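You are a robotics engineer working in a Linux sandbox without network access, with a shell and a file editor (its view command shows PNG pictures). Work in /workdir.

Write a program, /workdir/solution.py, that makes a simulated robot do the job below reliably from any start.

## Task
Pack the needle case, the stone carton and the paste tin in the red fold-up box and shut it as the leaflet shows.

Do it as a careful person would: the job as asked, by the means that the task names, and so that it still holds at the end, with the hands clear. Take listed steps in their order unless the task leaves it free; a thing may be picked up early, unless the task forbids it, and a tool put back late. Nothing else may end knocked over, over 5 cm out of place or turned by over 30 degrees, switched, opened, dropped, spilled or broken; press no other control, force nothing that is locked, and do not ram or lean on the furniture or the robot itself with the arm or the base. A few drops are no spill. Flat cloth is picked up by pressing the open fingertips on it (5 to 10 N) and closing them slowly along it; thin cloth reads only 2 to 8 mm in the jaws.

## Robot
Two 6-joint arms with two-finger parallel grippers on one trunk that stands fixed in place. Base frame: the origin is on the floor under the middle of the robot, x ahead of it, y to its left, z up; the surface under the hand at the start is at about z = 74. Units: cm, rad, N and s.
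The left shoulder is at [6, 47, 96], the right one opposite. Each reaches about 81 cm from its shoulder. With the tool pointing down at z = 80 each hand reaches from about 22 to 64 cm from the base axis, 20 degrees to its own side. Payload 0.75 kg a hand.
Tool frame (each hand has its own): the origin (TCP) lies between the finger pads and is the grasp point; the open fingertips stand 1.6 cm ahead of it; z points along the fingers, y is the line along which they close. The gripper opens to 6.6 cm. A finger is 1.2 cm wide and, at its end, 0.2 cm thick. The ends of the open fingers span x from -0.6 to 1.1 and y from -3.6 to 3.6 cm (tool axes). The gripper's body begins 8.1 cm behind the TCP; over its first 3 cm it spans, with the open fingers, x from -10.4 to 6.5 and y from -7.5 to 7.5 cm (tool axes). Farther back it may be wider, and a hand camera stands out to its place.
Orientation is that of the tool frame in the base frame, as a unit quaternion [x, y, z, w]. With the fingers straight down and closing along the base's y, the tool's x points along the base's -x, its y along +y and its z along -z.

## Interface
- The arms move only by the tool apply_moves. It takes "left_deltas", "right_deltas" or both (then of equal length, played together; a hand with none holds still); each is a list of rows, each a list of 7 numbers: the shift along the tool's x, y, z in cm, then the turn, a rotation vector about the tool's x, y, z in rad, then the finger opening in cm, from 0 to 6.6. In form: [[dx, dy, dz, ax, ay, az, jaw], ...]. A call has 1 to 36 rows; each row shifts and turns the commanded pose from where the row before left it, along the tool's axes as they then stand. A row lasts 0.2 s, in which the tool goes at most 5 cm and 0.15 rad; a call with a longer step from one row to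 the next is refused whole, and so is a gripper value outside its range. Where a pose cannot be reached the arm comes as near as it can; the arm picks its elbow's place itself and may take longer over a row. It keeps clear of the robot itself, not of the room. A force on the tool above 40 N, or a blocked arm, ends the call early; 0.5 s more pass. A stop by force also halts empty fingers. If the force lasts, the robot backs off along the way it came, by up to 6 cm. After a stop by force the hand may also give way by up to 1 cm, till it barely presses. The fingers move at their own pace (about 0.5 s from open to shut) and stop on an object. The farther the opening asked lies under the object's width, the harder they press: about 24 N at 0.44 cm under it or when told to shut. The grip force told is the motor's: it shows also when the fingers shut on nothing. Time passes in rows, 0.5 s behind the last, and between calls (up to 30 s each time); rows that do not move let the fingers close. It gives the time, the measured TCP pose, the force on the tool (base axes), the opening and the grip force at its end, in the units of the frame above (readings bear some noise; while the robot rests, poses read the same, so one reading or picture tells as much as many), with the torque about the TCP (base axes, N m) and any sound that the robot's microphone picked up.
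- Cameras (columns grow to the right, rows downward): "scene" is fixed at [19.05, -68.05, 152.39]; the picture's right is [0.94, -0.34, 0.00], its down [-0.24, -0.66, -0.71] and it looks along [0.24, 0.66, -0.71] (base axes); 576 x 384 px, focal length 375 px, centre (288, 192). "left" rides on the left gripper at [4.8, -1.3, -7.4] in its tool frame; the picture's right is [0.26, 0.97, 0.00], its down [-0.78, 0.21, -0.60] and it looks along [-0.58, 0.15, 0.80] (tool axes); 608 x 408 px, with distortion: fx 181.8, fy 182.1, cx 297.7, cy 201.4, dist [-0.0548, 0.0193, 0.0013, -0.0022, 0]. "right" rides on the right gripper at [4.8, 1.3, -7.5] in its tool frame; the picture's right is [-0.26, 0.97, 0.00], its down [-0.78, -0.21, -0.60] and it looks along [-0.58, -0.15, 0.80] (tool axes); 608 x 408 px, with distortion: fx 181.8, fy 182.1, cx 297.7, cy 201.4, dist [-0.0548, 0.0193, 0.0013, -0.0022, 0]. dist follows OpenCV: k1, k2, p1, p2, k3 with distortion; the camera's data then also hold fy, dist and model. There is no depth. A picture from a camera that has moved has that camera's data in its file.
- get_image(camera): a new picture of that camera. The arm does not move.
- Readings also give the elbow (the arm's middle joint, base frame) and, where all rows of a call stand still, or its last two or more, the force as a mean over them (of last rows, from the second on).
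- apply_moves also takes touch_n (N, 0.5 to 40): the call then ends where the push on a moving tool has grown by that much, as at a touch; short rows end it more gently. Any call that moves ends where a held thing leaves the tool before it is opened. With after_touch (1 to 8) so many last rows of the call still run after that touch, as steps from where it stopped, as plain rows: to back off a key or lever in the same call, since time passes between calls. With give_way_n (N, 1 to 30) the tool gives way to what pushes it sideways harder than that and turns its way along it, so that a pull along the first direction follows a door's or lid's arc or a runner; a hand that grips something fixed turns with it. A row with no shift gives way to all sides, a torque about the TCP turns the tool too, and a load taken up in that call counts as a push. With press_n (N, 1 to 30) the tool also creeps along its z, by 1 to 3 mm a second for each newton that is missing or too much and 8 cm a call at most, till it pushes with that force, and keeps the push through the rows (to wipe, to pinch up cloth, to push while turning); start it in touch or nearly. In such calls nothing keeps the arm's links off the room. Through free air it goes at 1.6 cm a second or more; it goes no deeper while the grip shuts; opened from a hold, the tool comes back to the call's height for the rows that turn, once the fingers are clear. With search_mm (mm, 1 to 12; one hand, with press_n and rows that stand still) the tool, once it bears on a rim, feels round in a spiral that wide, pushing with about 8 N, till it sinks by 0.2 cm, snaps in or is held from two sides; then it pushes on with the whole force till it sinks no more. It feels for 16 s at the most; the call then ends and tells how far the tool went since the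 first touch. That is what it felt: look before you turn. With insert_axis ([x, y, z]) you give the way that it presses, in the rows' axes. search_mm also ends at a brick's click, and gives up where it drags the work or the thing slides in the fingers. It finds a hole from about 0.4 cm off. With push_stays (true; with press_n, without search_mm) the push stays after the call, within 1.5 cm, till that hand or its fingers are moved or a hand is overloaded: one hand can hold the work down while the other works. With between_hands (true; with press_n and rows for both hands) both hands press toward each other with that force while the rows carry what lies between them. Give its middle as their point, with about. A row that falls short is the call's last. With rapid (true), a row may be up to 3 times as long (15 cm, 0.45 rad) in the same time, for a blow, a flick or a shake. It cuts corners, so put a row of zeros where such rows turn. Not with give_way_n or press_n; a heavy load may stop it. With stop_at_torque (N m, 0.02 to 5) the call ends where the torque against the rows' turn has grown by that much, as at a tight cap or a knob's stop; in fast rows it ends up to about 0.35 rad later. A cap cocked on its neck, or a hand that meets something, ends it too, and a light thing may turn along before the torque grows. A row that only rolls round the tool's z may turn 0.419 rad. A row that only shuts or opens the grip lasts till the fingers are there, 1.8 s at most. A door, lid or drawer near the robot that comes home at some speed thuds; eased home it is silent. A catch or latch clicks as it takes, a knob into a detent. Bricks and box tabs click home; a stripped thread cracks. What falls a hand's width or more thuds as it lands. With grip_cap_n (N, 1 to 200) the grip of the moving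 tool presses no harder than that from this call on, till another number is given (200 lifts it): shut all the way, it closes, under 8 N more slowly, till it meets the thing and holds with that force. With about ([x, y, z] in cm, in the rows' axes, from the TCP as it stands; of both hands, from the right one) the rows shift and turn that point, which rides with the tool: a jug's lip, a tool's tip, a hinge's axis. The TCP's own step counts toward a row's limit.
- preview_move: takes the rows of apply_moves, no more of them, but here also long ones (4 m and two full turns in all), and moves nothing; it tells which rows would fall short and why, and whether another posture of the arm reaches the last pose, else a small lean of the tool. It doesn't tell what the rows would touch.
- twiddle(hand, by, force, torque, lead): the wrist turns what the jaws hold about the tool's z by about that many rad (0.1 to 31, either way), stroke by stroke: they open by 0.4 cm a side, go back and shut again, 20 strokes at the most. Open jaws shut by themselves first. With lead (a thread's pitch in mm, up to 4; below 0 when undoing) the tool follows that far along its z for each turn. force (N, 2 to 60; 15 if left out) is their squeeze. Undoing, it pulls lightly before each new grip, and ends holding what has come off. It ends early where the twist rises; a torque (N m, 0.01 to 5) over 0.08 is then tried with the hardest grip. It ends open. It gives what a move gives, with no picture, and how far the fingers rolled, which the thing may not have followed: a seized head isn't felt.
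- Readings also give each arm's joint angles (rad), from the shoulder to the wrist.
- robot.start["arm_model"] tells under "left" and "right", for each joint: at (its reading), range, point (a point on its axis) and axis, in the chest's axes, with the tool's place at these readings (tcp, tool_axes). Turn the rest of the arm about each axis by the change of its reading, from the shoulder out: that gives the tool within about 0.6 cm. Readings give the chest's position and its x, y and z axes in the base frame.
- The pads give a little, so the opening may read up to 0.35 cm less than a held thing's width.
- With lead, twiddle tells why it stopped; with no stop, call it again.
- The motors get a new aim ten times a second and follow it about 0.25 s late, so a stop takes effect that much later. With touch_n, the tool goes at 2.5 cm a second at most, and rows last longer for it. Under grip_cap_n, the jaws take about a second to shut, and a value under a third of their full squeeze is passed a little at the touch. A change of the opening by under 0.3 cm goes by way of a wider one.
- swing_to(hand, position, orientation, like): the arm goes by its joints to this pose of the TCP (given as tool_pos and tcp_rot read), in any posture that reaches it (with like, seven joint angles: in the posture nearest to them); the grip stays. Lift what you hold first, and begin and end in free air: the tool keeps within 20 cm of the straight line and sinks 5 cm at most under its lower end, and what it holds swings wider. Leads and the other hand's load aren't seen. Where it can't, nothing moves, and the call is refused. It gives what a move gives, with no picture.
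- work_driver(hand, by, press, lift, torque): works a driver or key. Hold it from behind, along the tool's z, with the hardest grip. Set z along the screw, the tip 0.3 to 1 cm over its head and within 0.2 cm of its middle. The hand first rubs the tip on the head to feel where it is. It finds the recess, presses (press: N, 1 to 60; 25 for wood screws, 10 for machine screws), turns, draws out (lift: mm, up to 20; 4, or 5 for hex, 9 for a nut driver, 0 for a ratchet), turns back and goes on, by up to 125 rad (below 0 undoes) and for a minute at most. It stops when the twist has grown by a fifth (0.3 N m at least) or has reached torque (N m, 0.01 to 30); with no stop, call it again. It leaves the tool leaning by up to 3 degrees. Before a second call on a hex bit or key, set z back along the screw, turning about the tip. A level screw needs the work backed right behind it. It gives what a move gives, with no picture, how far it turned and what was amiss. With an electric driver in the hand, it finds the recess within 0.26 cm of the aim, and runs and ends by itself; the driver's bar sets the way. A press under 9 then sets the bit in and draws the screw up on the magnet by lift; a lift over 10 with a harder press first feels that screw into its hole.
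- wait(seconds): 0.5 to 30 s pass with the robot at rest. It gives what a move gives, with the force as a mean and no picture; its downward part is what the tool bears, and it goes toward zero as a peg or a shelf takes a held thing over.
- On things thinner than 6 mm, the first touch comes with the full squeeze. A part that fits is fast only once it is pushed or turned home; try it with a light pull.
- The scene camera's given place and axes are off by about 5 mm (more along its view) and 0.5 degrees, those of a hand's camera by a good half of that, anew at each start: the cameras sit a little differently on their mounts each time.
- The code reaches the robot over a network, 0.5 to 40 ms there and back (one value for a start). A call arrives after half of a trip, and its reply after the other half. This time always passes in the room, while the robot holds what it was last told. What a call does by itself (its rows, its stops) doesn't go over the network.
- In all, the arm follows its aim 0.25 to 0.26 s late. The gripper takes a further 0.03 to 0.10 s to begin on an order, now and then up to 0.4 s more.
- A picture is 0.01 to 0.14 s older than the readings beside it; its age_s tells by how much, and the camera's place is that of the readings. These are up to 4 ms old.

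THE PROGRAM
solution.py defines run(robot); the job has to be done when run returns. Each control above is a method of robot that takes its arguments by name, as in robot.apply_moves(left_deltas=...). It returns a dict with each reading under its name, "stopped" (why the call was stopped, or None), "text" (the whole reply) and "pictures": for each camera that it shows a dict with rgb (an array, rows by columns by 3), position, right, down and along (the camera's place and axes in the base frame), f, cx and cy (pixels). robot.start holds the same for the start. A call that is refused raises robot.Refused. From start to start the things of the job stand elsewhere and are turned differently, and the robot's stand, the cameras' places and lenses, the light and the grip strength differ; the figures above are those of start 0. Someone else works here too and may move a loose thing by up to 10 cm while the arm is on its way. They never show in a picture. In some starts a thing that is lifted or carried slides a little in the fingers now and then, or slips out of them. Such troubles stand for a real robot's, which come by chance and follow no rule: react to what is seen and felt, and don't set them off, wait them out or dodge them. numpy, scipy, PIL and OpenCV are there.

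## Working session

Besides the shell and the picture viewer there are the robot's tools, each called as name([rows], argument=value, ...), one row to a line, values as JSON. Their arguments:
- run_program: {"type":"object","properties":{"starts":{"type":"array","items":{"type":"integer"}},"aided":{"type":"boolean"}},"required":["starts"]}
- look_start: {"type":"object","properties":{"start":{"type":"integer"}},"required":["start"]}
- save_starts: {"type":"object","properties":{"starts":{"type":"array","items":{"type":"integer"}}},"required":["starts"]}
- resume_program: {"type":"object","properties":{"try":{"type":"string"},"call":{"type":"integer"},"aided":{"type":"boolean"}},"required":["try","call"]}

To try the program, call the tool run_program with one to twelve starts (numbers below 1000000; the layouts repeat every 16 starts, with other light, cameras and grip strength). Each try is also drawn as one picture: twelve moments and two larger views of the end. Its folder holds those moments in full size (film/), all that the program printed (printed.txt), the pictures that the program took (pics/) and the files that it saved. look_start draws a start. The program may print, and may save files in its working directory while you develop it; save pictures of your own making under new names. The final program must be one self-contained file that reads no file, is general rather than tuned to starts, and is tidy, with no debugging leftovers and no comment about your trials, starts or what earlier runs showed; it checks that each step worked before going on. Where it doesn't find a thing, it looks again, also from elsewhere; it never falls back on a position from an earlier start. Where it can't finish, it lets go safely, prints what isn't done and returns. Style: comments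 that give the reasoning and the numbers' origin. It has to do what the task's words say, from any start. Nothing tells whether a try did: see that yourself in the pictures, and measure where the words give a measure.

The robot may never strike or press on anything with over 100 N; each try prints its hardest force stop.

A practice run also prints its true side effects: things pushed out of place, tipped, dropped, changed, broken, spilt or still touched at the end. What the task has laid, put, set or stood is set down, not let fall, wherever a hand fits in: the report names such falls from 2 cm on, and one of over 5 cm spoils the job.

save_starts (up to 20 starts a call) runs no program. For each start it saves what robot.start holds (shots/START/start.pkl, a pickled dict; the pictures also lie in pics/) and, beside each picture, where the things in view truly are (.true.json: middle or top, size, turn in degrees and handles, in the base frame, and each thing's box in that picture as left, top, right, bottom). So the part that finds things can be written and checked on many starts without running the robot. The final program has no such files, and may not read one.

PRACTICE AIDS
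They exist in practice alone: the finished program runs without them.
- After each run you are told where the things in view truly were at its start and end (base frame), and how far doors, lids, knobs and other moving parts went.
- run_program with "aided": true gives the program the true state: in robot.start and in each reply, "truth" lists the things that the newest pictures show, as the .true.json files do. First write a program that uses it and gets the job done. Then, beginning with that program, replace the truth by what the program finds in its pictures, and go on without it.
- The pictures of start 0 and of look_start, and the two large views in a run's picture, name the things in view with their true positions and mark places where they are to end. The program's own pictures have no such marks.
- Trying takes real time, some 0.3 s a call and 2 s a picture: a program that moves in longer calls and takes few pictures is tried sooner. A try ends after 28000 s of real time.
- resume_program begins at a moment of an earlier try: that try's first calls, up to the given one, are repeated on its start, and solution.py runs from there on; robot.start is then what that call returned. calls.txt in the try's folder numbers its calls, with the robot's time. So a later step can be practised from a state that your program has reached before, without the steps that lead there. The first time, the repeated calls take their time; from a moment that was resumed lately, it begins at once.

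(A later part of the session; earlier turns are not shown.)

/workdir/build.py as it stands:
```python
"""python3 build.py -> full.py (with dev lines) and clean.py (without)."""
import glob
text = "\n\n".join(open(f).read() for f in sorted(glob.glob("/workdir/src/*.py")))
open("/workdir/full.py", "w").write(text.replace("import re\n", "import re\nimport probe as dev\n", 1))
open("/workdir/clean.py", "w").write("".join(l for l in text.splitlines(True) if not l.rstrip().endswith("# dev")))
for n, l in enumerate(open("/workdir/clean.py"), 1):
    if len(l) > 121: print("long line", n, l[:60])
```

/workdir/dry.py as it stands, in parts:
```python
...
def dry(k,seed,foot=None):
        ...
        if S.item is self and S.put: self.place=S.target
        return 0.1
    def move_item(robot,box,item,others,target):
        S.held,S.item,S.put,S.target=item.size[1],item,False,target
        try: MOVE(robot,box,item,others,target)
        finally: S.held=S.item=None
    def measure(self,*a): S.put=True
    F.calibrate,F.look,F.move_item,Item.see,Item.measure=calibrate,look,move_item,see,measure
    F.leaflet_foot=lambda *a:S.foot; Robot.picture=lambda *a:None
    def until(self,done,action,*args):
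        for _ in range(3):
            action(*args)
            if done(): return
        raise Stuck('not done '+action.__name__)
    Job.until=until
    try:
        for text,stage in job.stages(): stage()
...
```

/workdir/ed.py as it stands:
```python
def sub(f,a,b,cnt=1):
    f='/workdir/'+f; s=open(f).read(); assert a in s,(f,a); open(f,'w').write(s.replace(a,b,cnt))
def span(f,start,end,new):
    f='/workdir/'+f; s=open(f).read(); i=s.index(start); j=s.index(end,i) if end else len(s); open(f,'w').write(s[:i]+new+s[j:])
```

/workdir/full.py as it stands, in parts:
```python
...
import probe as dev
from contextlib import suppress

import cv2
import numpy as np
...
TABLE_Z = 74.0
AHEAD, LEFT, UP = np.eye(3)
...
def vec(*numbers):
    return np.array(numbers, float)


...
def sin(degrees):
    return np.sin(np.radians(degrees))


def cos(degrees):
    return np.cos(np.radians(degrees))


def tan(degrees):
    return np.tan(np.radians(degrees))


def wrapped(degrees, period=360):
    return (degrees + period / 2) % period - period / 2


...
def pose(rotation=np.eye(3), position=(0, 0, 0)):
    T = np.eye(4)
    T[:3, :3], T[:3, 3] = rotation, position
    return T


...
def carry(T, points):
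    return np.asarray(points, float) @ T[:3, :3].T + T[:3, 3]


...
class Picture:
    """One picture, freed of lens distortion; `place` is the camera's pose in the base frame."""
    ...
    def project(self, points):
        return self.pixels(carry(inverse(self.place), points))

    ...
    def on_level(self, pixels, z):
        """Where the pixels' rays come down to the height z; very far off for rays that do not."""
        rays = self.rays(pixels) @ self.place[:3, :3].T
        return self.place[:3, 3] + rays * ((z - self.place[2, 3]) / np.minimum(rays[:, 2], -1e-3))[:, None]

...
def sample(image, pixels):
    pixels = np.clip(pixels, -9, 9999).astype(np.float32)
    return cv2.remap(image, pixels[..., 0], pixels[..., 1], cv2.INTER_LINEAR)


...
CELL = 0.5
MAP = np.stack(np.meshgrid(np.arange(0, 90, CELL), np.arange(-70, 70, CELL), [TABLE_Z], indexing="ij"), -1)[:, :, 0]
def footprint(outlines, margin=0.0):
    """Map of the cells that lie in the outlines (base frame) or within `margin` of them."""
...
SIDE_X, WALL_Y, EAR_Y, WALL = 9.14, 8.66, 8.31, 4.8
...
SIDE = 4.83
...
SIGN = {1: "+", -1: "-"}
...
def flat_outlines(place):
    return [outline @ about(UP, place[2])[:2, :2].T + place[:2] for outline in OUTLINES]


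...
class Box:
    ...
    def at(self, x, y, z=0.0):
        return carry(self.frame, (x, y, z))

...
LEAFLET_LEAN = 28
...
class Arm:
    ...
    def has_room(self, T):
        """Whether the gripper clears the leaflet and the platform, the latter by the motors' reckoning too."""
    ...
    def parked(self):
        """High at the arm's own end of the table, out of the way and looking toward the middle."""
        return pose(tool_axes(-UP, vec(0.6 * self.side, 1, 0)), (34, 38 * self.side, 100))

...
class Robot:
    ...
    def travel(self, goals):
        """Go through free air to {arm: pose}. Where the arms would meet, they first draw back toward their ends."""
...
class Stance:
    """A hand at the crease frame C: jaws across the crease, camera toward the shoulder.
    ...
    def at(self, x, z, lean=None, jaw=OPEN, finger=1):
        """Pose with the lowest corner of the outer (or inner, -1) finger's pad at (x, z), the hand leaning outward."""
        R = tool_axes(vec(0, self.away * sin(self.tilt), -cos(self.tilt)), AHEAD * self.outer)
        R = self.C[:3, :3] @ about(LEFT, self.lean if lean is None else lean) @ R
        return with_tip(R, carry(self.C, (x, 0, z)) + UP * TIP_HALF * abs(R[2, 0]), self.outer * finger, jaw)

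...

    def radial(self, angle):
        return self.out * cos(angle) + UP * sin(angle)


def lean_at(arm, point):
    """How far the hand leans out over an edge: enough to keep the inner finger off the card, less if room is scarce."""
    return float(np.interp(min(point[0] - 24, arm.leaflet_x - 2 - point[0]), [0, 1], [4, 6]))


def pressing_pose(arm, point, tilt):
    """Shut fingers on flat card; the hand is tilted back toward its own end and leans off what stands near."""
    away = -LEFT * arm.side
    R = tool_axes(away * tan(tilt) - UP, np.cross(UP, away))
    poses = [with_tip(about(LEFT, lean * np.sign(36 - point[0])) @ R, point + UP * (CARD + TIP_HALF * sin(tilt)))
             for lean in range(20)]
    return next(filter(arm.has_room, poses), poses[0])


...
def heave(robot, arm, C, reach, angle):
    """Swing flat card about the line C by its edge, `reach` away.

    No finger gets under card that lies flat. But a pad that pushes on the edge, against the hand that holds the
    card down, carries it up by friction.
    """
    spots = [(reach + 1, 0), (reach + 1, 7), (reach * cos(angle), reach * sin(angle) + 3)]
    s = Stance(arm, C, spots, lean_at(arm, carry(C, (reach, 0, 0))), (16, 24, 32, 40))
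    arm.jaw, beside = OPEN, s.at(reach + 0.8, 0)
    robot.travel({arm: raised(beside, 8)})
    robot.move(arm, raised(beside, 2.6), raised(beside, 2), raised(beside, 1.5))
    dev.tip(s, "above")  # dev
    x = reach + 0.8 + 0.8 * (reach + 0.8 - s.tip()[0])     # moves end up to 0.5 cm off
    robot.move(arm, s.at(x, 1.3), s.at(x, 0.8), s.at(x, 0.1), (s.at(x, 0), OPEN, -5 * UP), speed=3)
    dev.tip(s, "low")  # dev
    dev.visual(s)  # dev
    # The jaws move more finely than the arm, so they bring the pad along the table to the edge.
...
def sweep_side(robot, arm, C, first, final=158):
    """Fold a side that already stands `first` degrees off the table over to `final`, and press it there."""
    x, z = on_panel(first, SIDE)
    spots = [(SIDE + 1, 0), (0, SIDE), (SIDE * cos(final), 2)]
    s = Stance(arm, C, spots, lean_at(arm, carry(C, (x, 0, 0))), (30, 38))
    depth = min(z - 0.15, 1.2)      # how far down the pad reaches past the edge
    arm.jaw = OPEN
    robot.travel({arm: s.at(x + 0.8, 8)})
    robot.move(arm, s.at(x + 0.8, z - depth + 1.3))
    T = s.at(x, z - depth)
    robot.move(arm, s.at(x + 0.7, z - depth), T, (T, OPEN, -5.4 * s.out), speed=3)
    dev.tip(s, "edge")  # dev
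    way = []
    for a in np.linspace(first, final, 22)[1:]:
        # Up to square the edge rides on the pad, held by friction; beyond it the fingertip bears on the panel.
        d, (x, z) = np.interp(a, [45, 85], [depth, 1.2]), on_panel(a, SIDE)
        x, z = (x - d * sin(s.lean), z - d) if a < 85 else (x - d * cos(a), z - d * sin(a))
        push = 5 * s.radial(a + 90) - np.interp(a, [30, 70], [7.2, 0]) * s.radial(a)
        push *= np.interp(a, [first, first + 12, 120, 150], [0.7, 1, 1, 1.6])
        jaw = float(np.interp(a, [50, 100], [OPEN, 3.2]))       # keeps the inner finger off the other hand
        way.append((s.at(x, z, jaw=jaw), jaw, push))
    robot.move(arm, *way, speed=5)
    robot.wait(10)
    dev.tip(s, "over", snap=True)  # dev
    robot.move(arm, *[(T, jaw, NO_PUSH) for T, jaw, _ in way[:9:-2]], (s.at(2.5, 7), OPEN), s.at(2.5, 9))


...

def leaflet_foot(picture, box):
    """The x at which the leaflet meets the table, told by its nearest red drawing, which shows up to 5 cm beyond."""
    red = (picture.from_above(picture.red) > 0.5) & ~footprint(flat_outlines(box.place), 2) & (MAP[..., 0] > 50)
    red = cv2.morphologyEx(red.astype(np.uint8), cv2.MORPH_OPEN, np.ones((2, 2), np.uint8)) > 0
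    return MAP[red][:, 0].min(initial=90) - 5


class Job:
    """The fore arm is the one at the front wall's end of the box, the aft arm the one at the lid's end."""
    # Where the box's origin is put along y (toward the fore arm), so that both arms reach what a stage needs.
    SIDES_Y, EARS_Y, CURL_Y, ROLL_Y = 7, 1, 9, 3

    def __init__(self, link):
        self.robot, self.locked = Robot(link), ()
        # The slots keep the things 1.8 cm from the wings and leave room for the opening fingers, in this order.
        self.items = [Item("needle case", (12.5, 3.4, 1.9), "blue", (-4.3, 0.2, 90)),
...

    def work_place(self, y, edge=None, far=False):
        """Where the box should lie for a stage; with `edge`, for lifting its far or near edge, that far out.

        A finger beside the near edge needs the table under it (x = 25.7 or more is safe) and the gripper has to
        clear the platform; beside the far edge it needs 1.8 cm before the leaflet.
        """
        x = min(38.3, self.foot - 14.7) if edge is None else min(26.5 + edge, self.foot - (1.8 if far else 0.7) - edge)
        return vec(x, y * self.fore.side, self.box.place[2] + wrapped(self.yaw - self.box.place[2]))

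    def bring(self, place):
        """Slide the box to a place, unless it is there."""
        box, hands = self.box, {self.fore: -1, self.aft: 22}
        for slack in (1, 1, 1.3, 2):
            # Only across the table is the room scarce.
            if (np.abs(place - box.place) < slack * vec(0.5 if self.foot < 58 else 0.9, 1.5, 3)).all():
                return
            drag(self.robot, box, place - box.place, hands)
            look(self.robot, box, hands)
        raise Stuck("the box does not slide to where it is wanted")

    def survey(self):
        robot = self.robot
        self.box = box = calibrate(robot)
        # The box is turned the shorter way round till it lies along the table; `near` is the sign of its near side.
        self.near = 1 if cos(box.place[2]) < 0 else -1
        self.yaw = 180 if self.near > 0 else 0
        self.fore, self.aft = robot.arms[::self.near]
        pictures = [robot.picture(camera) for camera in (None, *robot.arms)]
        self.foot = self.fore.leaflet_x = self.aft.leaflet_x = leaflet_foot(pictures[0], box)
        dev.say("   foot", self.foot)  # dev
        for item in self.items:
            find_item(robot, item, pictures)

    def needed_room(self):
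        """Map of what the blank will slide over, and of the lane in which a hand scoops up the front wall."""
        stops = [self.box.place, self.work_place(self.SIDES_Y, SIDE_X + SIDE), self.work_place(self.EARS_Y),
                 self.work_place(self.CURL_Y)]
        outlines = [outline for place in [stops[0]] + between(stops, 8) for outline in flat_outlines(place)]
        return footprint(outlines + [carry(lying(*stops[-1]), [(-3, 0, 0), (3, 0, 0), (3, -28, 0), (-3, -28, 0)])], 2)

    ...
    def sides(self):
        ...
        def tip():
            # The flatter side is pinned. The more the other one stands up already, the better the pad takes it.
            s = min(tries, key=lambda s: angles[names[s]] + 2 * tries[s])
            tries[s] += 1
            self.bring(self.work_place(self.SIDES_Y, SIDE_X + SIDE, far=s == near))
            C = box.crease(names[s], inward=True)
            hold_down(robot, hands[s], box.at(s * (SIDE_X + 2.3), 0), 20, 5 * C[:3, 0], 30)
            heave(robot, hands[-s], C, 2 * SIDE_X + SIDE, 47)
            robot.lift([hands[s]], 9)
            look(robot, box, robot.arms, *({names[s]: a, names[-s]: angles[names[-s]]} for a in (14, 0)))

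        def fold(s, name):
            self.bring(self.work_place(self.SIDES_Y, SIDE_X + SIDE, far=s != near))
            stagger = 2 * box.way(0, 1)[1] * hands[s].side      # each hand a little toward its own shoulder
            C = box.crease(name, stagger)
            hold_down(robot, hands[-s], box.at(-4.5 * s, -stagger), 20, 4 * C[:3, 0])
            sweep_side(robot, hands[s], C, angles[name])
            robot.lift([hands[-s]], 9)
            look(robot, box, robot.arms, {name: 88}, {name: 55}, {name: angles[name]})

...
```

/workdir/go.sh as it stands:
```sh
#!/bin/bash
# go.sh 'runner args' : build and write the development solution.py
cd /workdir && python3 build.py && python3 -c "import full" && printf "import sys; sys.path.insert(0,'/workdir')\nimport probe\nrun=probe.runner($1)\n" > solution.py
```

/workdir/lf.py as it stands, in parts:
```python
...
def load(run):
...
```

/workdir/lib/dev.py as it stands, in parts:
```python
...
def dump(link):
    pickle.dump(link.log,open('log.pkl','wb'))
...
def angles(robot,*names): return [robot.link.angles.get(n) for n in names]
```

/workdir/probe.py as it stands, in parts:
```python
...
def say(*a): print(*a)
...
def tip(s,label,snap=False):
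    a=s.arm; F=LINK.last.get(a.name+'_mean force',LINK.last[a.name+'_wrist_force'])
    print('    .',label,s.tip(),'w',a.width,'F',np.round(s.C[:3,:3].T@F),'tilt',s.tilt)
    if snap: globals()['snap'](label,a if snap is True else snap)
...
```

```bash
cd /workdir && cat > e1.py <<'EOF'
from ed import *
span('src/8_job.py','def leaflet_foot(','class Job:','''def leaflet_foot(pictures, box):
    """The least x at which the leaflet, a leaning board 42 cm wide, meets the table, and how well that is seen.

    Its plane is the one on which the pictures agree best about where the red drawings are.
    """
    blank, layers = footprint(flat_outlines(box.place), 1.5).astype(np.float32), []
    for picture in pictures:
        pixels = np.indices(picture.red.shape)[::-1].reshape(2, -1).T
        cells = (picture.on_level(pixels, TABLE_Z) - MAP[0, 0])[:, 1::-1].reshape(*picture.red.shape, 2) / CELL
        layers.append(np.dstack([picture.red * (1 - sample(blank, cells)), picture.light]))
    y, z = np.meshgrid(np.arange(-36, 36, CELL), np.arange(2, 22, CELL))

    def agreement(plane):
        points = np.dstack([plane[0] + plane[1] * y + z * tan(LEAFLET_LEAN), y, TABLE_Z + z])
        views = [cv2.split(sample(layer, picture.project(points))) for layer, picture in zip(layers, pictures)]
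        return sum(np.sum(red * (also_red - light / 2)) for (red, _), (also_red, light) in permutations(views, 2))

    x, slope = max(product(np.arange(50, 76, 0.5), np.arange(-0.45, 0.46, 0.05)), key=agreement)
    x, slope = max(product(x + np.linspace(-1, 1, 11), slope + np.linspace(-0.05, 0.05, 11)), key=agreement)
    return x - 21 * abs(slope), agreement((x, slope))


''')
span('src/8_job.py','    def work_place(','    def bring(','''    def work_place(self, y, lifted=0):
        """Where the box should lie for a stage; `lifted` is the sign of a side that is to be taken by its edge."""
        half = SIDE_X + SIDE
        # A finger beside the near edge needs the table under it (x = 25.7 or more is safe) and room from the platform.
        x, behind = 26.5 + half if lifted else 38.3, half + 0.2
        if lifted == -self.near:
            behind = half + 1.8     # room for a finger before the leaflet
        elif lifted and self.box.angles["side" + SIGN[-lifted]] > 78:
            behind = 13.1           # with the far side up, the lid's wing sticks out farthest
        yaw = self.box.place[2] + wrapped(self.yaw - self.box.place[2])
        return vec(min(x, self.foot - behind), y * self.fore.side, yaw)

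''')
sub('src/8_job.py','''        self.foot = self.fore.leaflet_x = self.aft.leaflet_x = leaflet_foot(pictures[0], box)
        dev.say("   foot", self.foot)  # dev
''','''        foot, clarity = leaflet_foot(pictures, box)
        dev.say("   foot", foot, clarity)  # dev
        if clarity < 300:       # in plain view it scores 500 to 2000
            robot.travel({arm: pose(position=-14 * arm.side * LEFT) @ arm.parked() for arm in robot.arms})
            foot, clarity = leaflet_foot(pictures + [robot.picture(camera) for camera in (None, *robot.arms)], box)
            dev.say("   foot", foot, clarity)  # dev
            robot.travel({arm: arm.parked() for arm in robot.arms})
        # If it stays unclear, the hands keep to the least room in which the job can be done.
        self.foot = self.fore.leaflet_x = self.aft.leaflet_x = foot if clarity > 150 else 52.5
''')
sub('src/8_job.py','self.work_place(self.SIDES_Y, SIDE_X + SIDE), self','self.work_place(self.SIDES_Y, self.near), self')
sub('src/8_job.py','self.work_place(self.SIDES_Y, SIDE_X + SIDE, far=s == near)','self.work_place(self.SIDES_Y, -s)')
sub('src/8_job.py','self.work_place(self.SIDES_Y, SIDE_X + SIDE, far=s != near)','self.work_place(self.SIDES_Y, s)')
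sub('src/1_geometry.py','from contextlib import suppress\n','from contextlib import suppress\nfrom itertools import permutations, product\n')
span('src/7_folds.py','    def radial(self','def pressing_pose(','''    def radial(self, angle):
        return self.out * cos(angle) + UP * sin(angle)

    def lean_over(self, x):
        """Lean out over an edge at x, which keeps the inner finger off the card; less far where room is scarce."""
        most = 6 if carry(self.C, (x, 0, 0))[0] < self.arm.leaflet_x - 2.5 else 4
        self.lean = next((lean for lean in range(most, 1, -1) if self.arm.has_room(self.at(x, 0, lean))), 1)


''')
sub('src/7_folds.py','''    s = Stance(arm, C, spots, lean_at(arm, carry(C, (reach, 0, 0))), (16, 24, 32, 40))
''','''    s = Stance(arm, C, spots, tilts=(16, 24, 32, 40))
    s.lean_over(reach)
''')
sub('src/7_folds.py','''    s = Stance(arm, C, spots, lean_at(arm, carry(C, (x, 0, 0))), (30, 38))
''','''    s = Stance(arm, C, spots, tilts=(30, 38))
    s.lean_over(x)
''')
sub('probe.py',"'tilt',s.tilt)","'tilt',s.tilt,'lean',s.lean)")
sub('dry.py','F.leaflet_foot=lambda *a:S.foot;','F.leaflet_foot=lambda *a:(S.foot,999);')
EOF
python3 e1.py && python3 build.py && cat > lf4.py <<'EOF'
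import pickle, time, types
from full import *
data=pickle.load(open('lf.pkl','rb')); feet={}
for run,(place,foot,ps) in sorted(data.items(),key=lambda kv:int(kv[0].split('start')[1])%16):
    t=time.time(); f,c=leaflet_foot([Picture(d,T) for d,T in ps],types.SimpleNamespace(place=place)); k=int(run.split('start')[1])%16
    feet.setdefault(k,[]).append((round(f,1),round(c)))
for k,v in feet.items(): print(k,v)
print(time.time()-t)
old=pickle.load(open('feet.pkl','rb')); old.update({k:float(np.median([a for a,_ in v])) for k,v in feet.items()}); pickle.dump(old,open('feet.pkl','wb')); print(old)
EOF
python3 lf4.py
```

```text
0 [(np.float64(66.4), 1140), (np.float64(66.4), 1393), (np.float64(66.2), 1087), (np.float64(66.4), 1103), (np.float64(66.2), 1062)]
1 [(np.float64(62.2), 883), (np.float64(62.0), 963), (np.float64(61.3), 1029), (np.float64(62.0), 822)]
2 [(np.float64(57.0), 930), (np.float64(56.2), 1107)]
3 [(np.float64(66.8), 1751)]
5 [(np.float64(55.6), 1159), (np.float64(55.4), 1039), (np.float64(55.4), 930)]
6 [(np.float64(58.3), 917)]
7 [(np.float64(60.6), 1486)]
8 [(np.float64(57.3), 771), (np.float64(56.2), 167)]
9 [(np.float64(68.0), 1311), (np.float64(69.1), 739)]
10 [(np.float64(65.2), 1668), (np.float64(65.2), 1753), (np.float64(65.2), 1727)]
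11 [(np.float64(62.3), 888), (np.float64(62.3), 1534), (np.float64(61.7), 1572)]
12 [(np.float64(67.6), 1375), (np.float64(68.0), 1429)]
13 [(np.float64(56.6), 402), (np.float64(56.6), 409), (np.float64(57.2), 366), (np.float64(56.5), 378), (np.float64(56.6), 1178)]
14 [(np.float64(52.6), 692), (np.float64(52.6), 692), (np.float64(52.6), 717), (np.float64(52.6), 722), (np.float64(52.6), 1036)]
15 [(np.float64(63.4), 1031)]
0.9735617637634277
{0: 66.4, 1: 62.0, 2: 56.6, 3: 66.8, 4: 59.0, 5: 55.4, 6: 58.3, 7: 60.6, 8: 56.75, 9: 68.55, 10: 65.2, 11: 62.3, 12: 67.8, 13: 56.6, 14: 52.6, 15: 63.4}
```

```bash
cd /workdir && python3 - <<'EOF'
from ed import *
sub('src/8_job.py','it scores 500 to 2000','it scores 400 to 1800')
EOF
python3 build.py && (time python3 dry.py "range(16)" "[1]") 2>&1 | cut -c1-260 | tail -40; ./go.sh "last=3"
```

```text
leaflet l sides/fold/sweep_side 3 [(-0.1, 5), (0.0, 2), (0.1, 14)]
leaflet l sides/tip/heave 3 [(-0.4, 5), (-0.3, 14), (0.1, 2)]
leaflet r sides/tip/heave 1 [(-0.0, 13)]
[761, 758, 745, 738, 766, 804, 756, 746, 770, 749, 747, 750, 760, 755, 784, 750]

real	1m57.253s
user	1m53.712s
sys	0m3.058s
```

run_program(starts=[222,104,14,30], aided=true)

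```text
start 222: the program ran to its end; ended at 442 s after 190 calls; force stops 0; side effects: none; picture: runs/092_start222/film.png
truly, at the start (base frame, cm): needle case middle [27.2, 36.3, 74.9], turned 82.0 degrees; red fold-up box inside top [37.5, 2.6, 74.3], turned -177.0 degrees; stone carton middle [46.8, -40.1, 75.0], turned 171.0 degrees; paste tin middle [49.0, 26.5, 75.0], turned -112.0 degrees; red fold-up box middle [37.5, 2.8, 74.1], turned -177.0 degrees; red fold-up box inner wall middle [36.7, 19.3, 74.1], turned to 0.0 degrees (shut 90.0, open 0.0); red fold-up box wall top middle [36.9, 16.6, 74.1], turned to -0.0 degrees (shut 90.0, open 0.0); red fold-up box front wall middle [37.0, 13.8, 74.1], turned to -0.0 degrees (shut 90.0, open 0.0); red fold-up box right front ear middle [25.4, 13.5, 74.1], turned to -0.0 degrees (shut 90.0, open 0.0); red fold-up box left front ear middle [48.5, 14.5, 74.1], turned to -0.0 degrees (shut 90.0, open 0.0); red fold-up box back wall middle [38.0, -8.3, 74.1], turned to -0.0 degrees (shut 90.0, open 0.0); red fold-up box right back ear middle [26.5, -8.8, 74.1], turned to 0.0 degrees (shut 90.0, open 0.0); red fold-up box lid middle [38.5, -18.8, 74.1], turned to 0.0 degrees (shut 90.0, open 0.0); red fold-up box right lid wing middle [27.9, -19.6, 74.1], turned to 0.0 degrees (shut 90.0, open 0.0); red fold-up box right side middle [25.9, 2.3, 74.1], turned to 0.0 degrees (shut 90.0, open 0.0); red fold-up box left side middle [49.0, 3.3, 74.1], turned to 0.0 degrees (shut 90.0, open 0.0)
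truly, at the end (base frame, cm): needle case middle [27.2, 36.3, 74.9], turned 82.0 degrees; red fold-up box inside top [38.0, 1.1, 74.3], turned -178.0 degrees; stone carton middle [46.8, -40.1, 75.0], turned 171.0 degrees; paste tin middle [47.8, 35.1, 75.0], turned -54.0 degrees; red fold-up box middle [38.0, 1.3, 74.2], turned -178.0 degrees; red fold-up box left front ear middle [44.3, 10.4, 76.9], turned to 78.4 degrees (shut 90.0, open 0.0); red fold-up box left back ear middle [45.1, -6.6, 76.9], turned to 93.7 degrees (shut 90.0, open 0.0); red fold-up box right front ear middle [31.3, 10.0, 76.7], turned to 77.6 degrees (shut 90.0, open 0.0); red fold-up box front wall middle [37.6, 12.4, 74.1], turned to 0.0 degrees (shut 90.0, open 0.0); red fold-up box wall top middle [37.5, 15.1, 74.2], turned to 0.5 degrees (shut 90.0, open 0.0); red fold-up box back wall middle [38.4, -9.8, 74.2], turned to -0.1 degrees (shut 90.0, open 0.0); red fold-up box right back ear middle [31.7, -7.2, 76.7], turned to 91.6 degrees (shut 90.0, open 0.0); red fold-up box inner wall middle [37.4, 17.8, 74.2], turned to -0.0 degrees (shut 90.0, open 0.0); red fold-up box lid middle [38.8, -20.3, 74.1], turned to 0.0 degrees (shut 90.0, open 0.0); red fold-up box left lid wing middle [49.4, -20.3, 74.2], turned to 1.1 degrees (shut 90.0, open 0.0); red fold-up box left side middle [47.5, 1.6, 76.5], turned to 82.5 degrees (shut 90.0, open 0.0)
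truly, parts that move: red fold-up box inner wall turns from 90 (shut) to 0 (open) degrees: 0 at the start, 0 to 0 on the way, -0 at the end; red fold-up box wall top turns from 90 (shut) to 0 (open) degrees: -0 at the start, -0 to 0.5 on the way, 0.5 at the end; red fold-up box front wall turns from 90 (shut) to 0 (open) degrees: -0 at the start, -0.1 to 3.1 on the way, 0 at the end; red fold-up box right front ear turns from 90 (shut) to 0 (open) degrees: -0 at the start, -73.3 to 133.2 on the way, 77.6 at the end; red fold-up box left front ear turns from 90 (shut) to 0 (open) degrees: -0 at the start, -29.7 to 134.6 on the way, 78.4 at the end; red fold-up box back wall turns from 90 (shut) to 0 (open) degrees: -0 at the start, -0.3 to 13.7 on the way, -0.1 at the end; red fold-up box right back ear turns from 90 (shut) to 0 (open) degrees: 0 at the start, -73.3 to 155.5 on the way, 91.6 at the end; red fold-up box lid turns from 90 (shut) to 0 (open) degrees: 0 at the start, -0.1 to 0.1 on the way, 0 at the end
ok

start 104: the program ran to its end; ended at 439 s after 199 calls; force stops 0; side effects: none; picture: runs/092_start104/film.png
truly, at the start (base frame, cm): needle case middle [31.0, 43.8, 74.9], turned -97.0 degrees; red fold-up box inside top [45.5, 10.3, 74.3], turned 180.0 degrees; stone carton middle [44.4, -32.9, 75.0], turned -178.0 degrees; paste tin middle [28.1, 30.7, 75.0], turned 120.0 degrees; red fold-up box middle [45.5, 10.5, 74.1], turned 180.0 degrees; red fold-up box right back ear middle [33.9, -0.4, 74.1], turned to 0.0 degrees (shut 90.0, open 0.0); red fold-up box right lid wing middle [34.8, -11.3, 74.1], turned to 0.0 degrees (shut 90.0, open 0.0); red fold-up box right side middle [33.9, 10.6, 74.1], turned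 to 0.0 degrees (shut 90.0, open 0.0); red fold-up box back wall middle [45.4, -0.6, 74.1], turned to -0.0 degrees (shut 90.0, open 0.0); red fold-up box lid middle [45.3, -11.1, 74.1], turned to 0.0 degrees (shut 90.0, open 0.0); red fold-up box right front ear middle [34.1, 21.9, 74.1], turned to -0.0 degrees (shut 90.0, open 0.0); red fold-up box inner wall middle [45.7, 27.0, 74.1], turned to 0.0 degrees (shut 90.0, open 0.0); red fold-up box wall top middle [45.6, 24.3, 74.1], turned to -0.0 degrees (shut 90.0, open 0.0); red fold-up box front wall middle [45.6, 21.6, 74.1], turned to -0.0 degrees (shut 90.0, open 0.0); red fold-up box lid flap middle [45.2, -21.2, 74.1], turned to 0.0 degrees (shut 90.0, open 0.0); red fold-up box left back ear middle [57.0, -0.6, 74.1], turned to 0.0 degrees (shut 90.0, open 0.0)
truly, at the end (base frame, cm): needle case middle [31.0, 43.8, 74.9], turned -97.0 degrees; red fold-up box inside top [38.8, 0.9, 74.3], turned -180.0 degrees; stone carton middle [44.2, -39.3, 75.0], turned -180.0 degrees; paste tin middle [23.2, 37.3, 75.0], turned 121.0 degrees; red fold-up box middle [38.8, 1.0, 74.2], turned -180.0 degrees; red fold-up box left front ear middle [45.3, 10.0, 76.9], turned to 78.7 degrees (shut 90.0, open 0.0); red fold-up box right front ear middle [32.2, 10.0, 76.8], turned to 76.6 degrees (shut 90.0, open 0.0); red fold-up box left back ear middle [45.6, -7.1, 76.8], turned to 92.3 degrees (shut 90.0, open 0.0); red fold-up box front wall middle [38.7, 12.1, 74.1], turned to 0.0 degrees (shut 90.0, open 0.0); red fold-up box wall top middle [38.7, 14.9, 74.2], turned to 0.4 degrees (shut 90.0, open 0.0); red fold-up box back wall middle [38.9, -10.0, 74.2], turned to -0.1 degrees (shut 90.0, open 0.0); red fold-up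 box inner wall middle [38.7, 17.6, 74.2], turned to 0.1 degrees (shut 90.0, open 0.0); red fold-up box right back ear middle [32.2, -7.2, 76.8], turned to 92.0 degrees (shut 90.0, open 0.0); red fold-up box lid middle [38.9, -20.6, 74.1], turned to 0.1 degrees (shut 90.0, open 0.0); red fold-up box left side middle [48.2, 1.1, 76.6], turned to 83.4 degrees (shut 90.0, open 0.0); red fold-up box left lid wing middle [49.5, -20.8, 74.2], turned to 1.2 degrees (shut 90.0, open 0.0)
truly, parts that move: red fold-up box right back ear turns from 90 (shut) to 0 (open) degrees: 0 at the start, -72.6 to 156.7 on the way, 92 at the end; red fold-up box right lid wing turns from 90 (shut) to 0 (open) degrees: 0 at the start, 0 to 4.9 on the way, 1.2 at the end; red fold-up box right side turns from 90 (shut) to 0 (open) degrees: 0 at the start, 0 to 159 on the way, 84.8 at the end; red fold-up box back wall turns from 90 (shut) to 0 (open) degrees: -0 at the start, -0.6 to 13.9 on the way, -0.1 at the end; red fold-up box lid turns from 90 (shut) to 0 (open) degrees: 0 at the start, -0.2 to 0.1 on the way, 0.1 at the end; red fold-up box right front ear turns from 90 (shut) to 0 (open) degrees: -0 at the start, -72.6 to 131.5 on the way, 76.6 at the end; red fold-up box inner wall turns from 90 (shut) to 0 (open) degrees: 0 at the start, 0 to 0.1 on the way, 0.1 at the end; red fold-up box wall top turns from 90 (shut) to 0 (open) degrees: -0 at the start, -0 to 0.4 on the way, 0.4 at the end
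ok

start 14: the program ran to its end; ended at 440 s after 192 calls; force stops 0; side effects: none; picture: runs/092_start14/film.png
truly, at the start (base frame, cm): needle case middle [27.2, 36.3, 74.9], turned 82.0 degrees; red fold-up box inside top [37.5, 2.6, 74.3], turned -177.0 degrees; stone carton middle [46.8, -40.1, 75.0], turned 171.0 degrees; paste tin middle [49.1, 26.5, 75.0], turned -112.0 degrees; red fold-up box middle [37.5, 2.8, 74.1], turned -177.0 degrees; red fold-up box back wall middle [38.0, -8.3, 74.1], turned to -0.0 degrees (shut 90.0, open 0.0); red fold-up box right back ear middle [26.4, -8.8, 74.1], turned to 0.0 degrees (shut 90.0, open 0.0); red fold-up box inner wall middle [36.8, 19.3, 74.1], turned to 0.0 degrees (shut 90.0, open 0.0); red fold-up box lid middle [38.5, -18.8, 74.1], turned to 0.0 degrees (shut 90.0, open 0.0); red fold-up box wall top middle [36.9, 16.6, 74.1], turned to -0.0 degrees (shut 90.0, open 0.0); red fold-up box right lid wing middle [27.9, -19.6, 74.1], turned to 0.0 degrees (shut 90.0, open 0.0); red fold-up box front wall middle [37.0, 13.8, 74.1], turned to -0.0 degrees (shut 90.0, open 0.0); red fold-up box left front ear middle [48.5, 14.5, 74.1], turned to -0.0 degrees (shut 90.0, open 0.0); red fold-up box right side middle [25.9, 2.2, 74.1], turned to 0.0 degrees (shut 90.0, open 0.0); red fold-up box left back ear middle [49.5, -7.7, 74.1], turned to 0.0 degrees (shut 90.0, open 0.0); red fold-up box left lid wing middle [49.0, -18.7, 74.1], turned to 0.0 degrees (shut 90.0, open 0.0)
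truly, at the end (base frame, cm): needle case middle [27.2, 36.3, 74.9], turned 82.0 degrees; red fold-up box inside top [38.3, 1.1, 74.3], turned -178.0 degrees; stone carton middle [46.8, -40.1, 75.0], turned 171.0 degrees; paste tin middle [47.9, 35.1, 75.0], turned -145.0 degrees; red fold-up box middle [38.3, 1.2, 74.2], turned -178.0 degrees; red fold-up box left front ear middle [44.6, 10.5, 76.9], turned to 76.4 degrees (shut 90.0, open 0.0); red fold-up box right front ear middle [31.3, 10.0, 76.9], turned to 76.5 degrees (shut 90.0, open 0.0); red fold-up box left back ear middle [45.4, -6.7, 76.9], turned to 92.2 degrees (shut 90.0, open 0.0); red fold-up box front wall middle [37.9, 12.3, 74.1], turned to 0.0 degrees (shut 90.0, open 0.0); red fold-up box wall top middle [37.8, 15.0, 74.2], turned to 0.6 degrees (shut 90.0, open 0.0); red fold-up box inner wall middle [37.7, 17.7, 74.2], turned to 0.0 degrees (shut 90.0, open 0.0); red fold-up box back wall middle [38.8, -9.8, 74.2], turned to -0.1 degrees (shut 90.0, open 0.0); red fold-up box right back ear middle [31.8, -7.2, 76.9], turned to 91.8 degrees (shut 90.0, open 0.0); red fold-up box lid middle [39.2, -20.4, 74.1], turned to 0.1 degrees (shut 90.0, open 0.0); red fold-up box left side middle [47.8, 1.6, 76.6], turned to 83.2 degrees (shut 90.0, open 0.0); red fold-up box left lid wing middle [49.7, -20.3, 74.2], turned to 1.1 degrees (shut 90.0, open 0.0)
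truly, parts that move: red fold-up box back wall turns from 90 (shut) to 0 (open) degrees: -0 at the start, -0.4 to 13.8 on the way, -0.1 at the end; red fold-up box right back ear turns from 90 (shut) to 0 (open) degrees: 0 at the start, -43.5 to 156.5 on the way, 91.8 at the end; red fold-up box inner wall turns from 90 (shut) to 0 (open) degrees: 0 at the start, 0 to 0 on the way, 0 at the end; red fold-up box lid turns from 90 (shut) to 0 (open) degrees: 0 at the start, -0.1 to 0.1 on the way, 0.1 at the end; red fold-up box wall top turns from 90 (shut) to 0 (open) degrees: -0 at the start, -0 to 0.6 on the way, 0.6 at the end; red fold-up box right lid wing turns from 90 (shut) to 0 (open) degrees: 0 at the start, 0 to 1.3 on the way, 1.1 at the end; red fold-up box front wall turns from 90 (shut) to 0 (open) degrees: -0 at the start, -0.1 to 2.8 on the way, 0 at the end; red fold-up box left front ear turns from 90 (shut) to 0 (open) degrees: -0 at the start, -28.8 to 131.4 on the way, 76.4 at the end
ok

start 30: the program ran to its end; ended at 442 s after 189 calls; force stops 0; side effects: none; picture: runs/092_start30/film.png
truly, at the start (base frame, cm): needle case middle [27.2, 36.3, 74.9], turned 82.0 degrees; red fold-up box inside top [37.5, 2.6, 74.3], turned -177.0 degrees; stone carton middle [46.8, -40.1, 75.0], turned 171.0 degrees; paste tin middle [49.0, 26.5, 75.0], turned -112.0 degrees; red fold-up box middle [37.5, 2.8, 74.1], turned -177.0 degrees; red fold-up box back wall middle [38.0, -8.3, 74.1], turned to -0.0 degrees (shut 90.0, open 0.0); red fold-up box right back ear middle [26.5, -8.8, 74.1], turned to 0.0 degrees (shut 90.0, open 0.0); red fold-up box inner wall middle [36.7, 19.3, 74.1], turned to 0.0 degrees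 (shut 90.0, open 0.0); red fold-up box wall top middle [36.9, 16.6, 74.1], turned to -0.0 degrees (shut 90.0, open 0.0); red fold-up box lid middle [38.5, -18.8, 74.1], turned to 0.0 degrees (shut 90.0, open 0.0); red fold-up box right lid wing middle [27.9, -19.6, 74.1], turned to 0.0 degrees (shut 90.0, open 0.0); red fold-up box front wall middle [37.0, 13.8, 74.1], turned to -0.0 degrees (shut 90.0, open 0.0); red fold-up box right front ear middle [25.4, 13.5, 74.1], turned to -0.0 degrees (shut 90.0, open 0.0); red fold-up box right side middle [25.9, 2.3, 74.1], turned to 0.0 degrees (shut 90.0, open 0.0); red fold-up box left back ear middle [49.5, -7.7, 74.1], turned to 0.0 degrees (shut 90.0, open 0.0); red fold-up box left lid wing middle [49.0, -18.7, 74.1], turned to 0.0 degrees (shut 90.0, open 0.0)
truly, at the end (base frame, cm): needle case middle [27.2, 36.3, 74.9], turned 82.0 degrees; red fold-up box inside top [38.6, 0.9, 74.3], turned -180.0 degrees; stone carton middle [46.8, -40.1, 75.0], turned 171.0 degrees; paste tin middle [47.9, 35.3, 75.0], turned -53.0 degrees; red fold-up box middle [38.6, 1.1, 74.2], turned -180.0 degrees; red fold-up box left front ear middle [45.1, 10.1, 76.9], turned to 77.2 degrees (shut 90.0, open 0.0); red fold-up box right front ear middle [31.9, 10.0, 76.9], turned to 77.6 degrees (shut 90.0, open 0.0); red fold-up box left back ear middle [45.3, -7.1, 76.8], turned to 92.8 degrees (shut 90.0, open 0.0); red fold-up box front wall middle [38.5, 12.2, 74.1], turned to 0.0 degrees (shut 90.0, open 0.0); red fold-up box wall top middle [38.5, 14.9, 74.2], turned to 0.5 degrees (shut 90.0, open 0.0); red fold-up box back wall middle [38.6, -10.0, 74.2], turned to -0.1 degrees (shut 90.0, open 0.0); red fold-up box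 inner wall middle [38.5, 17.6, 74.2], turned to 0.0 degrees (shut 90.0, open 0.0); red fold-up box right back ear middle [31.8, -7.1, 76.9], turned to 91.9 degrees (shut 90.0, open 0.0); red fold-up box lid middle [38.6, -20.5, 74.1], turned to 0.1 degrees (shut 90.0, open 0.0); red fold-up box left lid wing middle [49.2, -20.8, 74.2], turned to 1.2 degrees (shut 90.0, open 0.0); red fold-up box left side middle [48.0, 1.1, 76.6], turned to 83.4 degrees (shut 90.0, open 0.0)
truly, parts that move: red fold-up box back wall turns from 90 (shut) to 0 (open) degrees: -0 at the start, -0.6 to 13.9 on the way, -0.1 at the end; red fold-up box right back ear turns from 90 (shut) to 0 (open) degrees: 0 at the start, -52.1 to 156.7 on the way, 91.9 at the end; red fold-up box inner wall turns from 90 (shut) to 0 (open) degrees: 0 at the start, 0 to 0 on the way, 0 at the end; red fold-up box wall top turns from 90 (shut) to 0 (open) degrees: -0 at the start, -0 to 0.5 on the way, 0.5 at the end; red fold-up box lid turns from 90 (shut) to 0 (open) degrees: 0 at the start, -0.1 to 0.1 on the way, 0.1 at the end; red fold-up box right lid wing turns from 90 (shut) to 0 (open) degrees: 0 at the start, 0 to 1.2 on the way, 1 at the end; red fold-up box front wall turns from 90 (shut) to 0 (open) degrees: -0 at the start, -0.1 to 2.8 on the way, 0 at the end; red fold-up box right front ear turns from 90 (shut) to 0 (open) degrees: -0 at the start, -52.1 to 133.2 on the way, 77.6 at the end
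ok
```

```bash
cd /workdir && for s in 222 14 30; do echo == $s; grep -n "foot" runs/092_start$s/log.txt; sed -n '/STAGE 2/,/STAGE 3/p' runs/092_start$s/log.txt | grep -v "above\|top \[\|over \[" | cut -c1-150; done; echo == 104; sed -n '/foot/,/STAGE 2/p' runs/092_start104/log.txt | cut -c1-200
```

```text
== 222
24:   foot 52.379999999999995 1066.3823
STAGE 2 fold up the sides #56 t=98 real 96
  LOOK #64 t=112 votes 227/14 at [ 36.9   6.7 180. ] err 0.1 0.1 -0 | 
    . low [23.88  0.26  0.04] w 6.46 F [-4.  2. 18.] tilt 16 lean 4
    . edge [23.21  0.44  0.07] w 4.32 F [-8.  6.  2.] tilt 16 lean 4
    . down [23.08  0.4  -0.06] w 4.45 F [13. -1. 16.] tilt 16 lean 4
  LOOK #77 t=141 votes 275/37 at [ 37.2   6.8 180.2] err 0.1 0.1 0 | s+ 7(7)
  LOOK #84 t=154 votes 234/13 at [ 38.4   7.2 179.9] err 0.0 0.1 -0 | 
    . low [24.1   0.38 -0.06] w 6.59 F [-1. -3. 17.] tilt 16 lean 4
    . edge [23.07  0.07  0.11] w 4.03 F [3. 1. 9.] tilt 16 lean 4
    . down [23.11  0.05  0.01] w 4.0 F [ 6. -9. 18.] tilt 16 lean 4
  LOOK #97 t=182 votes 261/27 at [ 38.7   7.3 178.7] err 0.0 0.1 -0 | s+ 12(13) s- 13(14)
  LOOK #104 t=195 votes 244/24 at [ 36.7   7.  179.3] err 0.0 0.1 0 | 
    . edge [ 4.81  0.2  -0.01] w 6.59 F [8. 1. 6.] tilt 30 lean 4
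  LOOK #115 t=229 votes 202/45 at [ 36.6   6.9 179.8] err -0.1 0.0 -0 | fe- 0(-14) s- 91(87) be- 0(-14)
  LOOK #122 t=242 votes 209/21 at [ 39.7   7.2 179.9] err -0.0 0.1 -0 | fe- 0(-14) s- 91(87) be- 0(-14)
    . edge [4.66 0.01 0.09] w 6.59 F [7. 2. 1.] tilt 30 lean 6
  LOOK #133 t=274 votes 134/36 at [ 39.6   6.9 179.8] err 0.0 -0.2 -0 | fe+ 0(-41) fe- 0(-14) be+ 0(-41) s+ 94(94) be- 0(-14)
CHECKPOINT 3 call 133
STAGE 3 fold in the ears #133 t=274 real 264
== 14
24:   foot 52.8 696.4449
STAGE 2 fold up the sides #59 t=99 real 98
  LOOK #66 t=113 votes 233/11 at [ 37.    6.9 180.8] err 0.0 0.1 -0 | 
    . low [23.92  0.35 -0.08] w 6.47 F [-3.  2. 16.] tilt 16 lean 4
    . edge [23.18  0.39  0.04] w 4.14 F [-0.  0.  1.] tilt 16 lean 4
    . down [23.18  0.44  0.05] w 4.29 F [ 6.  5. 16.] tilt 16 lean 4
  LOOK #79 t=142 votes 271/30 at [ 37.2   7.  181.3] err -0.0 -0.0 -1 | s+ 7(7)
  LOOK #86 t=155 votes 234/9 at [ 38.7   7.2 180.6] err 0.1 0.1 -0 | 
    . low [23.72  0.2   0.01] w 6.55 F [-0. -0.  9.] tilt 16 lean 6
    . edge [23.31  0.21  0.  ] w 4.66 F [4. 4. 8.] tilt 16 lean 6
    . down [23.27  0.18  0.1 ] w 4.74 F [12.  8. 18.] tilt 16 lean 6
  LOOK #99 t=183 votes 259/25 at [ 38.6   7.4 179.3] err -0.1 -0.0 -1 | s+ 13(14) s- 13(14)
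  LOOK #106 t=196 votes 262/13 at [ 37.1   6.9 179.2] err 0.0 0.0 0 | 
    . edge [ 4.76  0.31 -0.06] w 6.59 F [11. -1.  8.] tilt 30 lean 4
  LOOK #117 t=229 votes 210/37 at [ 37.1   6.9 180.1] err 0.1 -0.0 0 | fe- 0(-13) be- 0(-13) s- 91(87)
  LOOK #124 t=241 votes 219/16 at [ 39.9   7.2 180.2] err 0.0 0.1 0 | fe- 0(-13) be- 0(-13)
    . edge [ 4.62 -0.02  0.21] w 6.59 F [8. 8. 3.] tilt 30 lean 6
  LOOK #135 t=273 votes 113/18 at [ 39.8   7.  180.1] err -0.0 -0.2 0 | be+ 0(-20) fe- 0(-13) s+ 88(89) be- 0(-13) fe+ 0(-20)
CHECKPOINT 3 call 135
STAGE 3 fold in the ears #135 t=273 real 264
== 30
24:   foot 52.93 548.03485
STAGE 2 fold up the sides #55 t=95 real 95
  LOOK #62 t=109 votes 232/5 at [ 37.2   6.9 180.5] err -0.1 0.1 -1 | 
    . low [24.07  0.17 -0.03] w 6.49 F [ 3. -3. 16.] tilt 16 lean 4
    . edge [23.1   0.32  0.05] w 3.94 F [2. 0. 4.] tilt 16 lean 4
    . down [23.1   0.35 -0.  ] w 4.14 F [ 6.  5. 13.] tilt 16 lean 4
  LOOK #75 t=138 votes 273/28 at [ 37.5   6.9 180.3] err -0.1 -0.1 -1 | s+ 6(6)
  LOOK #81 t=150 votes 229/5 at [ 38.7   7.  180.4] err -0.2 -0.0 -1 | 
    . low [23.83 -0.08  0.07] w 6.56 F [-3. -6. 15.] tilt 16 lean 6
    . edge [23.2   0.02 -0.02] w 4.38 F [ 2. -1.  9.] tilt 16 lean 6
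    . down [23.15 -0.01  0.06] w 4.49 F [ 8. -2. 20.] tilt 16 lean 6
  LOOK #94 t=177 votes 254/26 at [ 39.    7.1 178.6] err -0.1 -0.0 -0 | s+ 11(11) s- 14(15)
  LOOK #101 t=190 votes 245/9 at [ 37.3   7.  179.1] err -0.1 0.0 0 | 
    . edge [5.07 0.32 0.1 ] w 6.6 F [ 6.  3. 10.] tilt 30 lean 4
  LOOK #112 t=225 votes 197/40 at [ 37.4   7.1 179.5] err -0.2 -0.1 -1 | be- 0(-13) fe- 0(-13) s- 91(87)
  LOOK #119 t=237 votes 199/10 at [ 40.2   7.1 180.1] err -0.2 -0.1 0 | be- 0(-13) fe- 0(-13)
    . edge [ 4.67 -0.11  0.18] w 6.6 F [9. 7. 1.] tilt 30 lean 6
  LOOK #130 t=269 votes 117/17 at [ 40.1   6.9 180.4] err -0.2 -0.3 -1 | be+ 0(-24) fe+ 0(-24) s+ 89(90) be- 0(-13) fe- 0(-13)
CHECKPOINT 3 call 130
STAGE 3 fold in the ears #130 t=269 real 260
== 104
   foot 57.23 176.87119
   foot 56.72 4291.5903
  ITEM #50 needle [30.1 44.1 82.9] 0.07 err -0.9 0.3 -0 z 0.9 tilt 0
  ITEM #50 stone  [ 43.7 -32.6   2. ] 0.15 err -0.7 0.3 -0 z 1.0 tilt 0
  ITEM #50 paste  [27.2 30.9  2.8] 0.09 err -0.9 0.2 0 z 1.0 tilt 0
CHECKPOINT 1 call 50
STAGE 1 make room #50 t=88 real 92
  ITEM #52 stone  [ 44.  -32.7   2.2] 0.07 err -0.4 0.2 0 z 1.0 tilt 0
  ITEM #54 stone  [ 43.9 -32.7   2.3] 0.09 err -0.5 0.2 0 z 1.0 tilt 0
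   held (array([ 43.96, -39.16,  -0.48]), (8.5, 3.0, 2.0), np.float64(0.09318410845640877)) [ 44. -39.   0.] -0.1957195049470215
  ITEM #60 stone  [ 43.7 -39.    0.6] 0.08 err -0.5 0.3 1 z 1.0 tilt 0
  ITEM #62 paste  [27.2 30.9  2.5] 0.05 err -0.9 0.2 0 z 1.0 tilt 0
  ITEM #64 paste  [24.3 34.6  3.2] 0.04 err -0.8 -0.2 0 z 1.0 tilt 0
  ITEM #67 paste  [22.2 37.4 -0.1] 0.01 err -1.0 0.1 0 z 1.0 tilt 0
  ITEM #69 paste  [22.2 37.4 -0.7] 0.07 err -1.0 0.1 0 z 1.0 tilt 0
   [70 t=113] ["left hand out of reach, approached as far as the arm can: row 3 (row 3: the arm would meet the robot's body; short by 1.4 cm and 0"]
  ITEM #72 paste  [22.2 37.3  1.1] 0.09 err -1.0 0.0 0 z 1.0 tilt 0
   [73 t=115] ["left hand out of reach, approached as far as the arm can: row 1 (row 1: the arm would meet the robot's body; short by 0.8 cm and 0"]
   [74 t=115] ["left hand out of reach, approached as far as the arm can: row 1 (row 1: the arm would meet the robot's body; short by 0.7 cm and 0"]
   [75 t=116] ["left hand out of reach, approached as far as the arm can: row 1 (row 1: the arm would meet the robot's body; short by 1.0 cm and 0"]
   [76 t=117] ["left hand out of reach, approached as far as the arm can: row 1 (row 1: the arm would meet the robot's body; short by 1.0 cm and 0"]
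Trying again: the paste tin is not in the jaws
  LOOK #84 t=132 votes 571/10 at [ 44.8  10.7 179.9] err -0.7 0.2 -0 | 
CHECKPOINT 2 call 84
STAGE 2 fold up the sides #84 t=132 real 126
```

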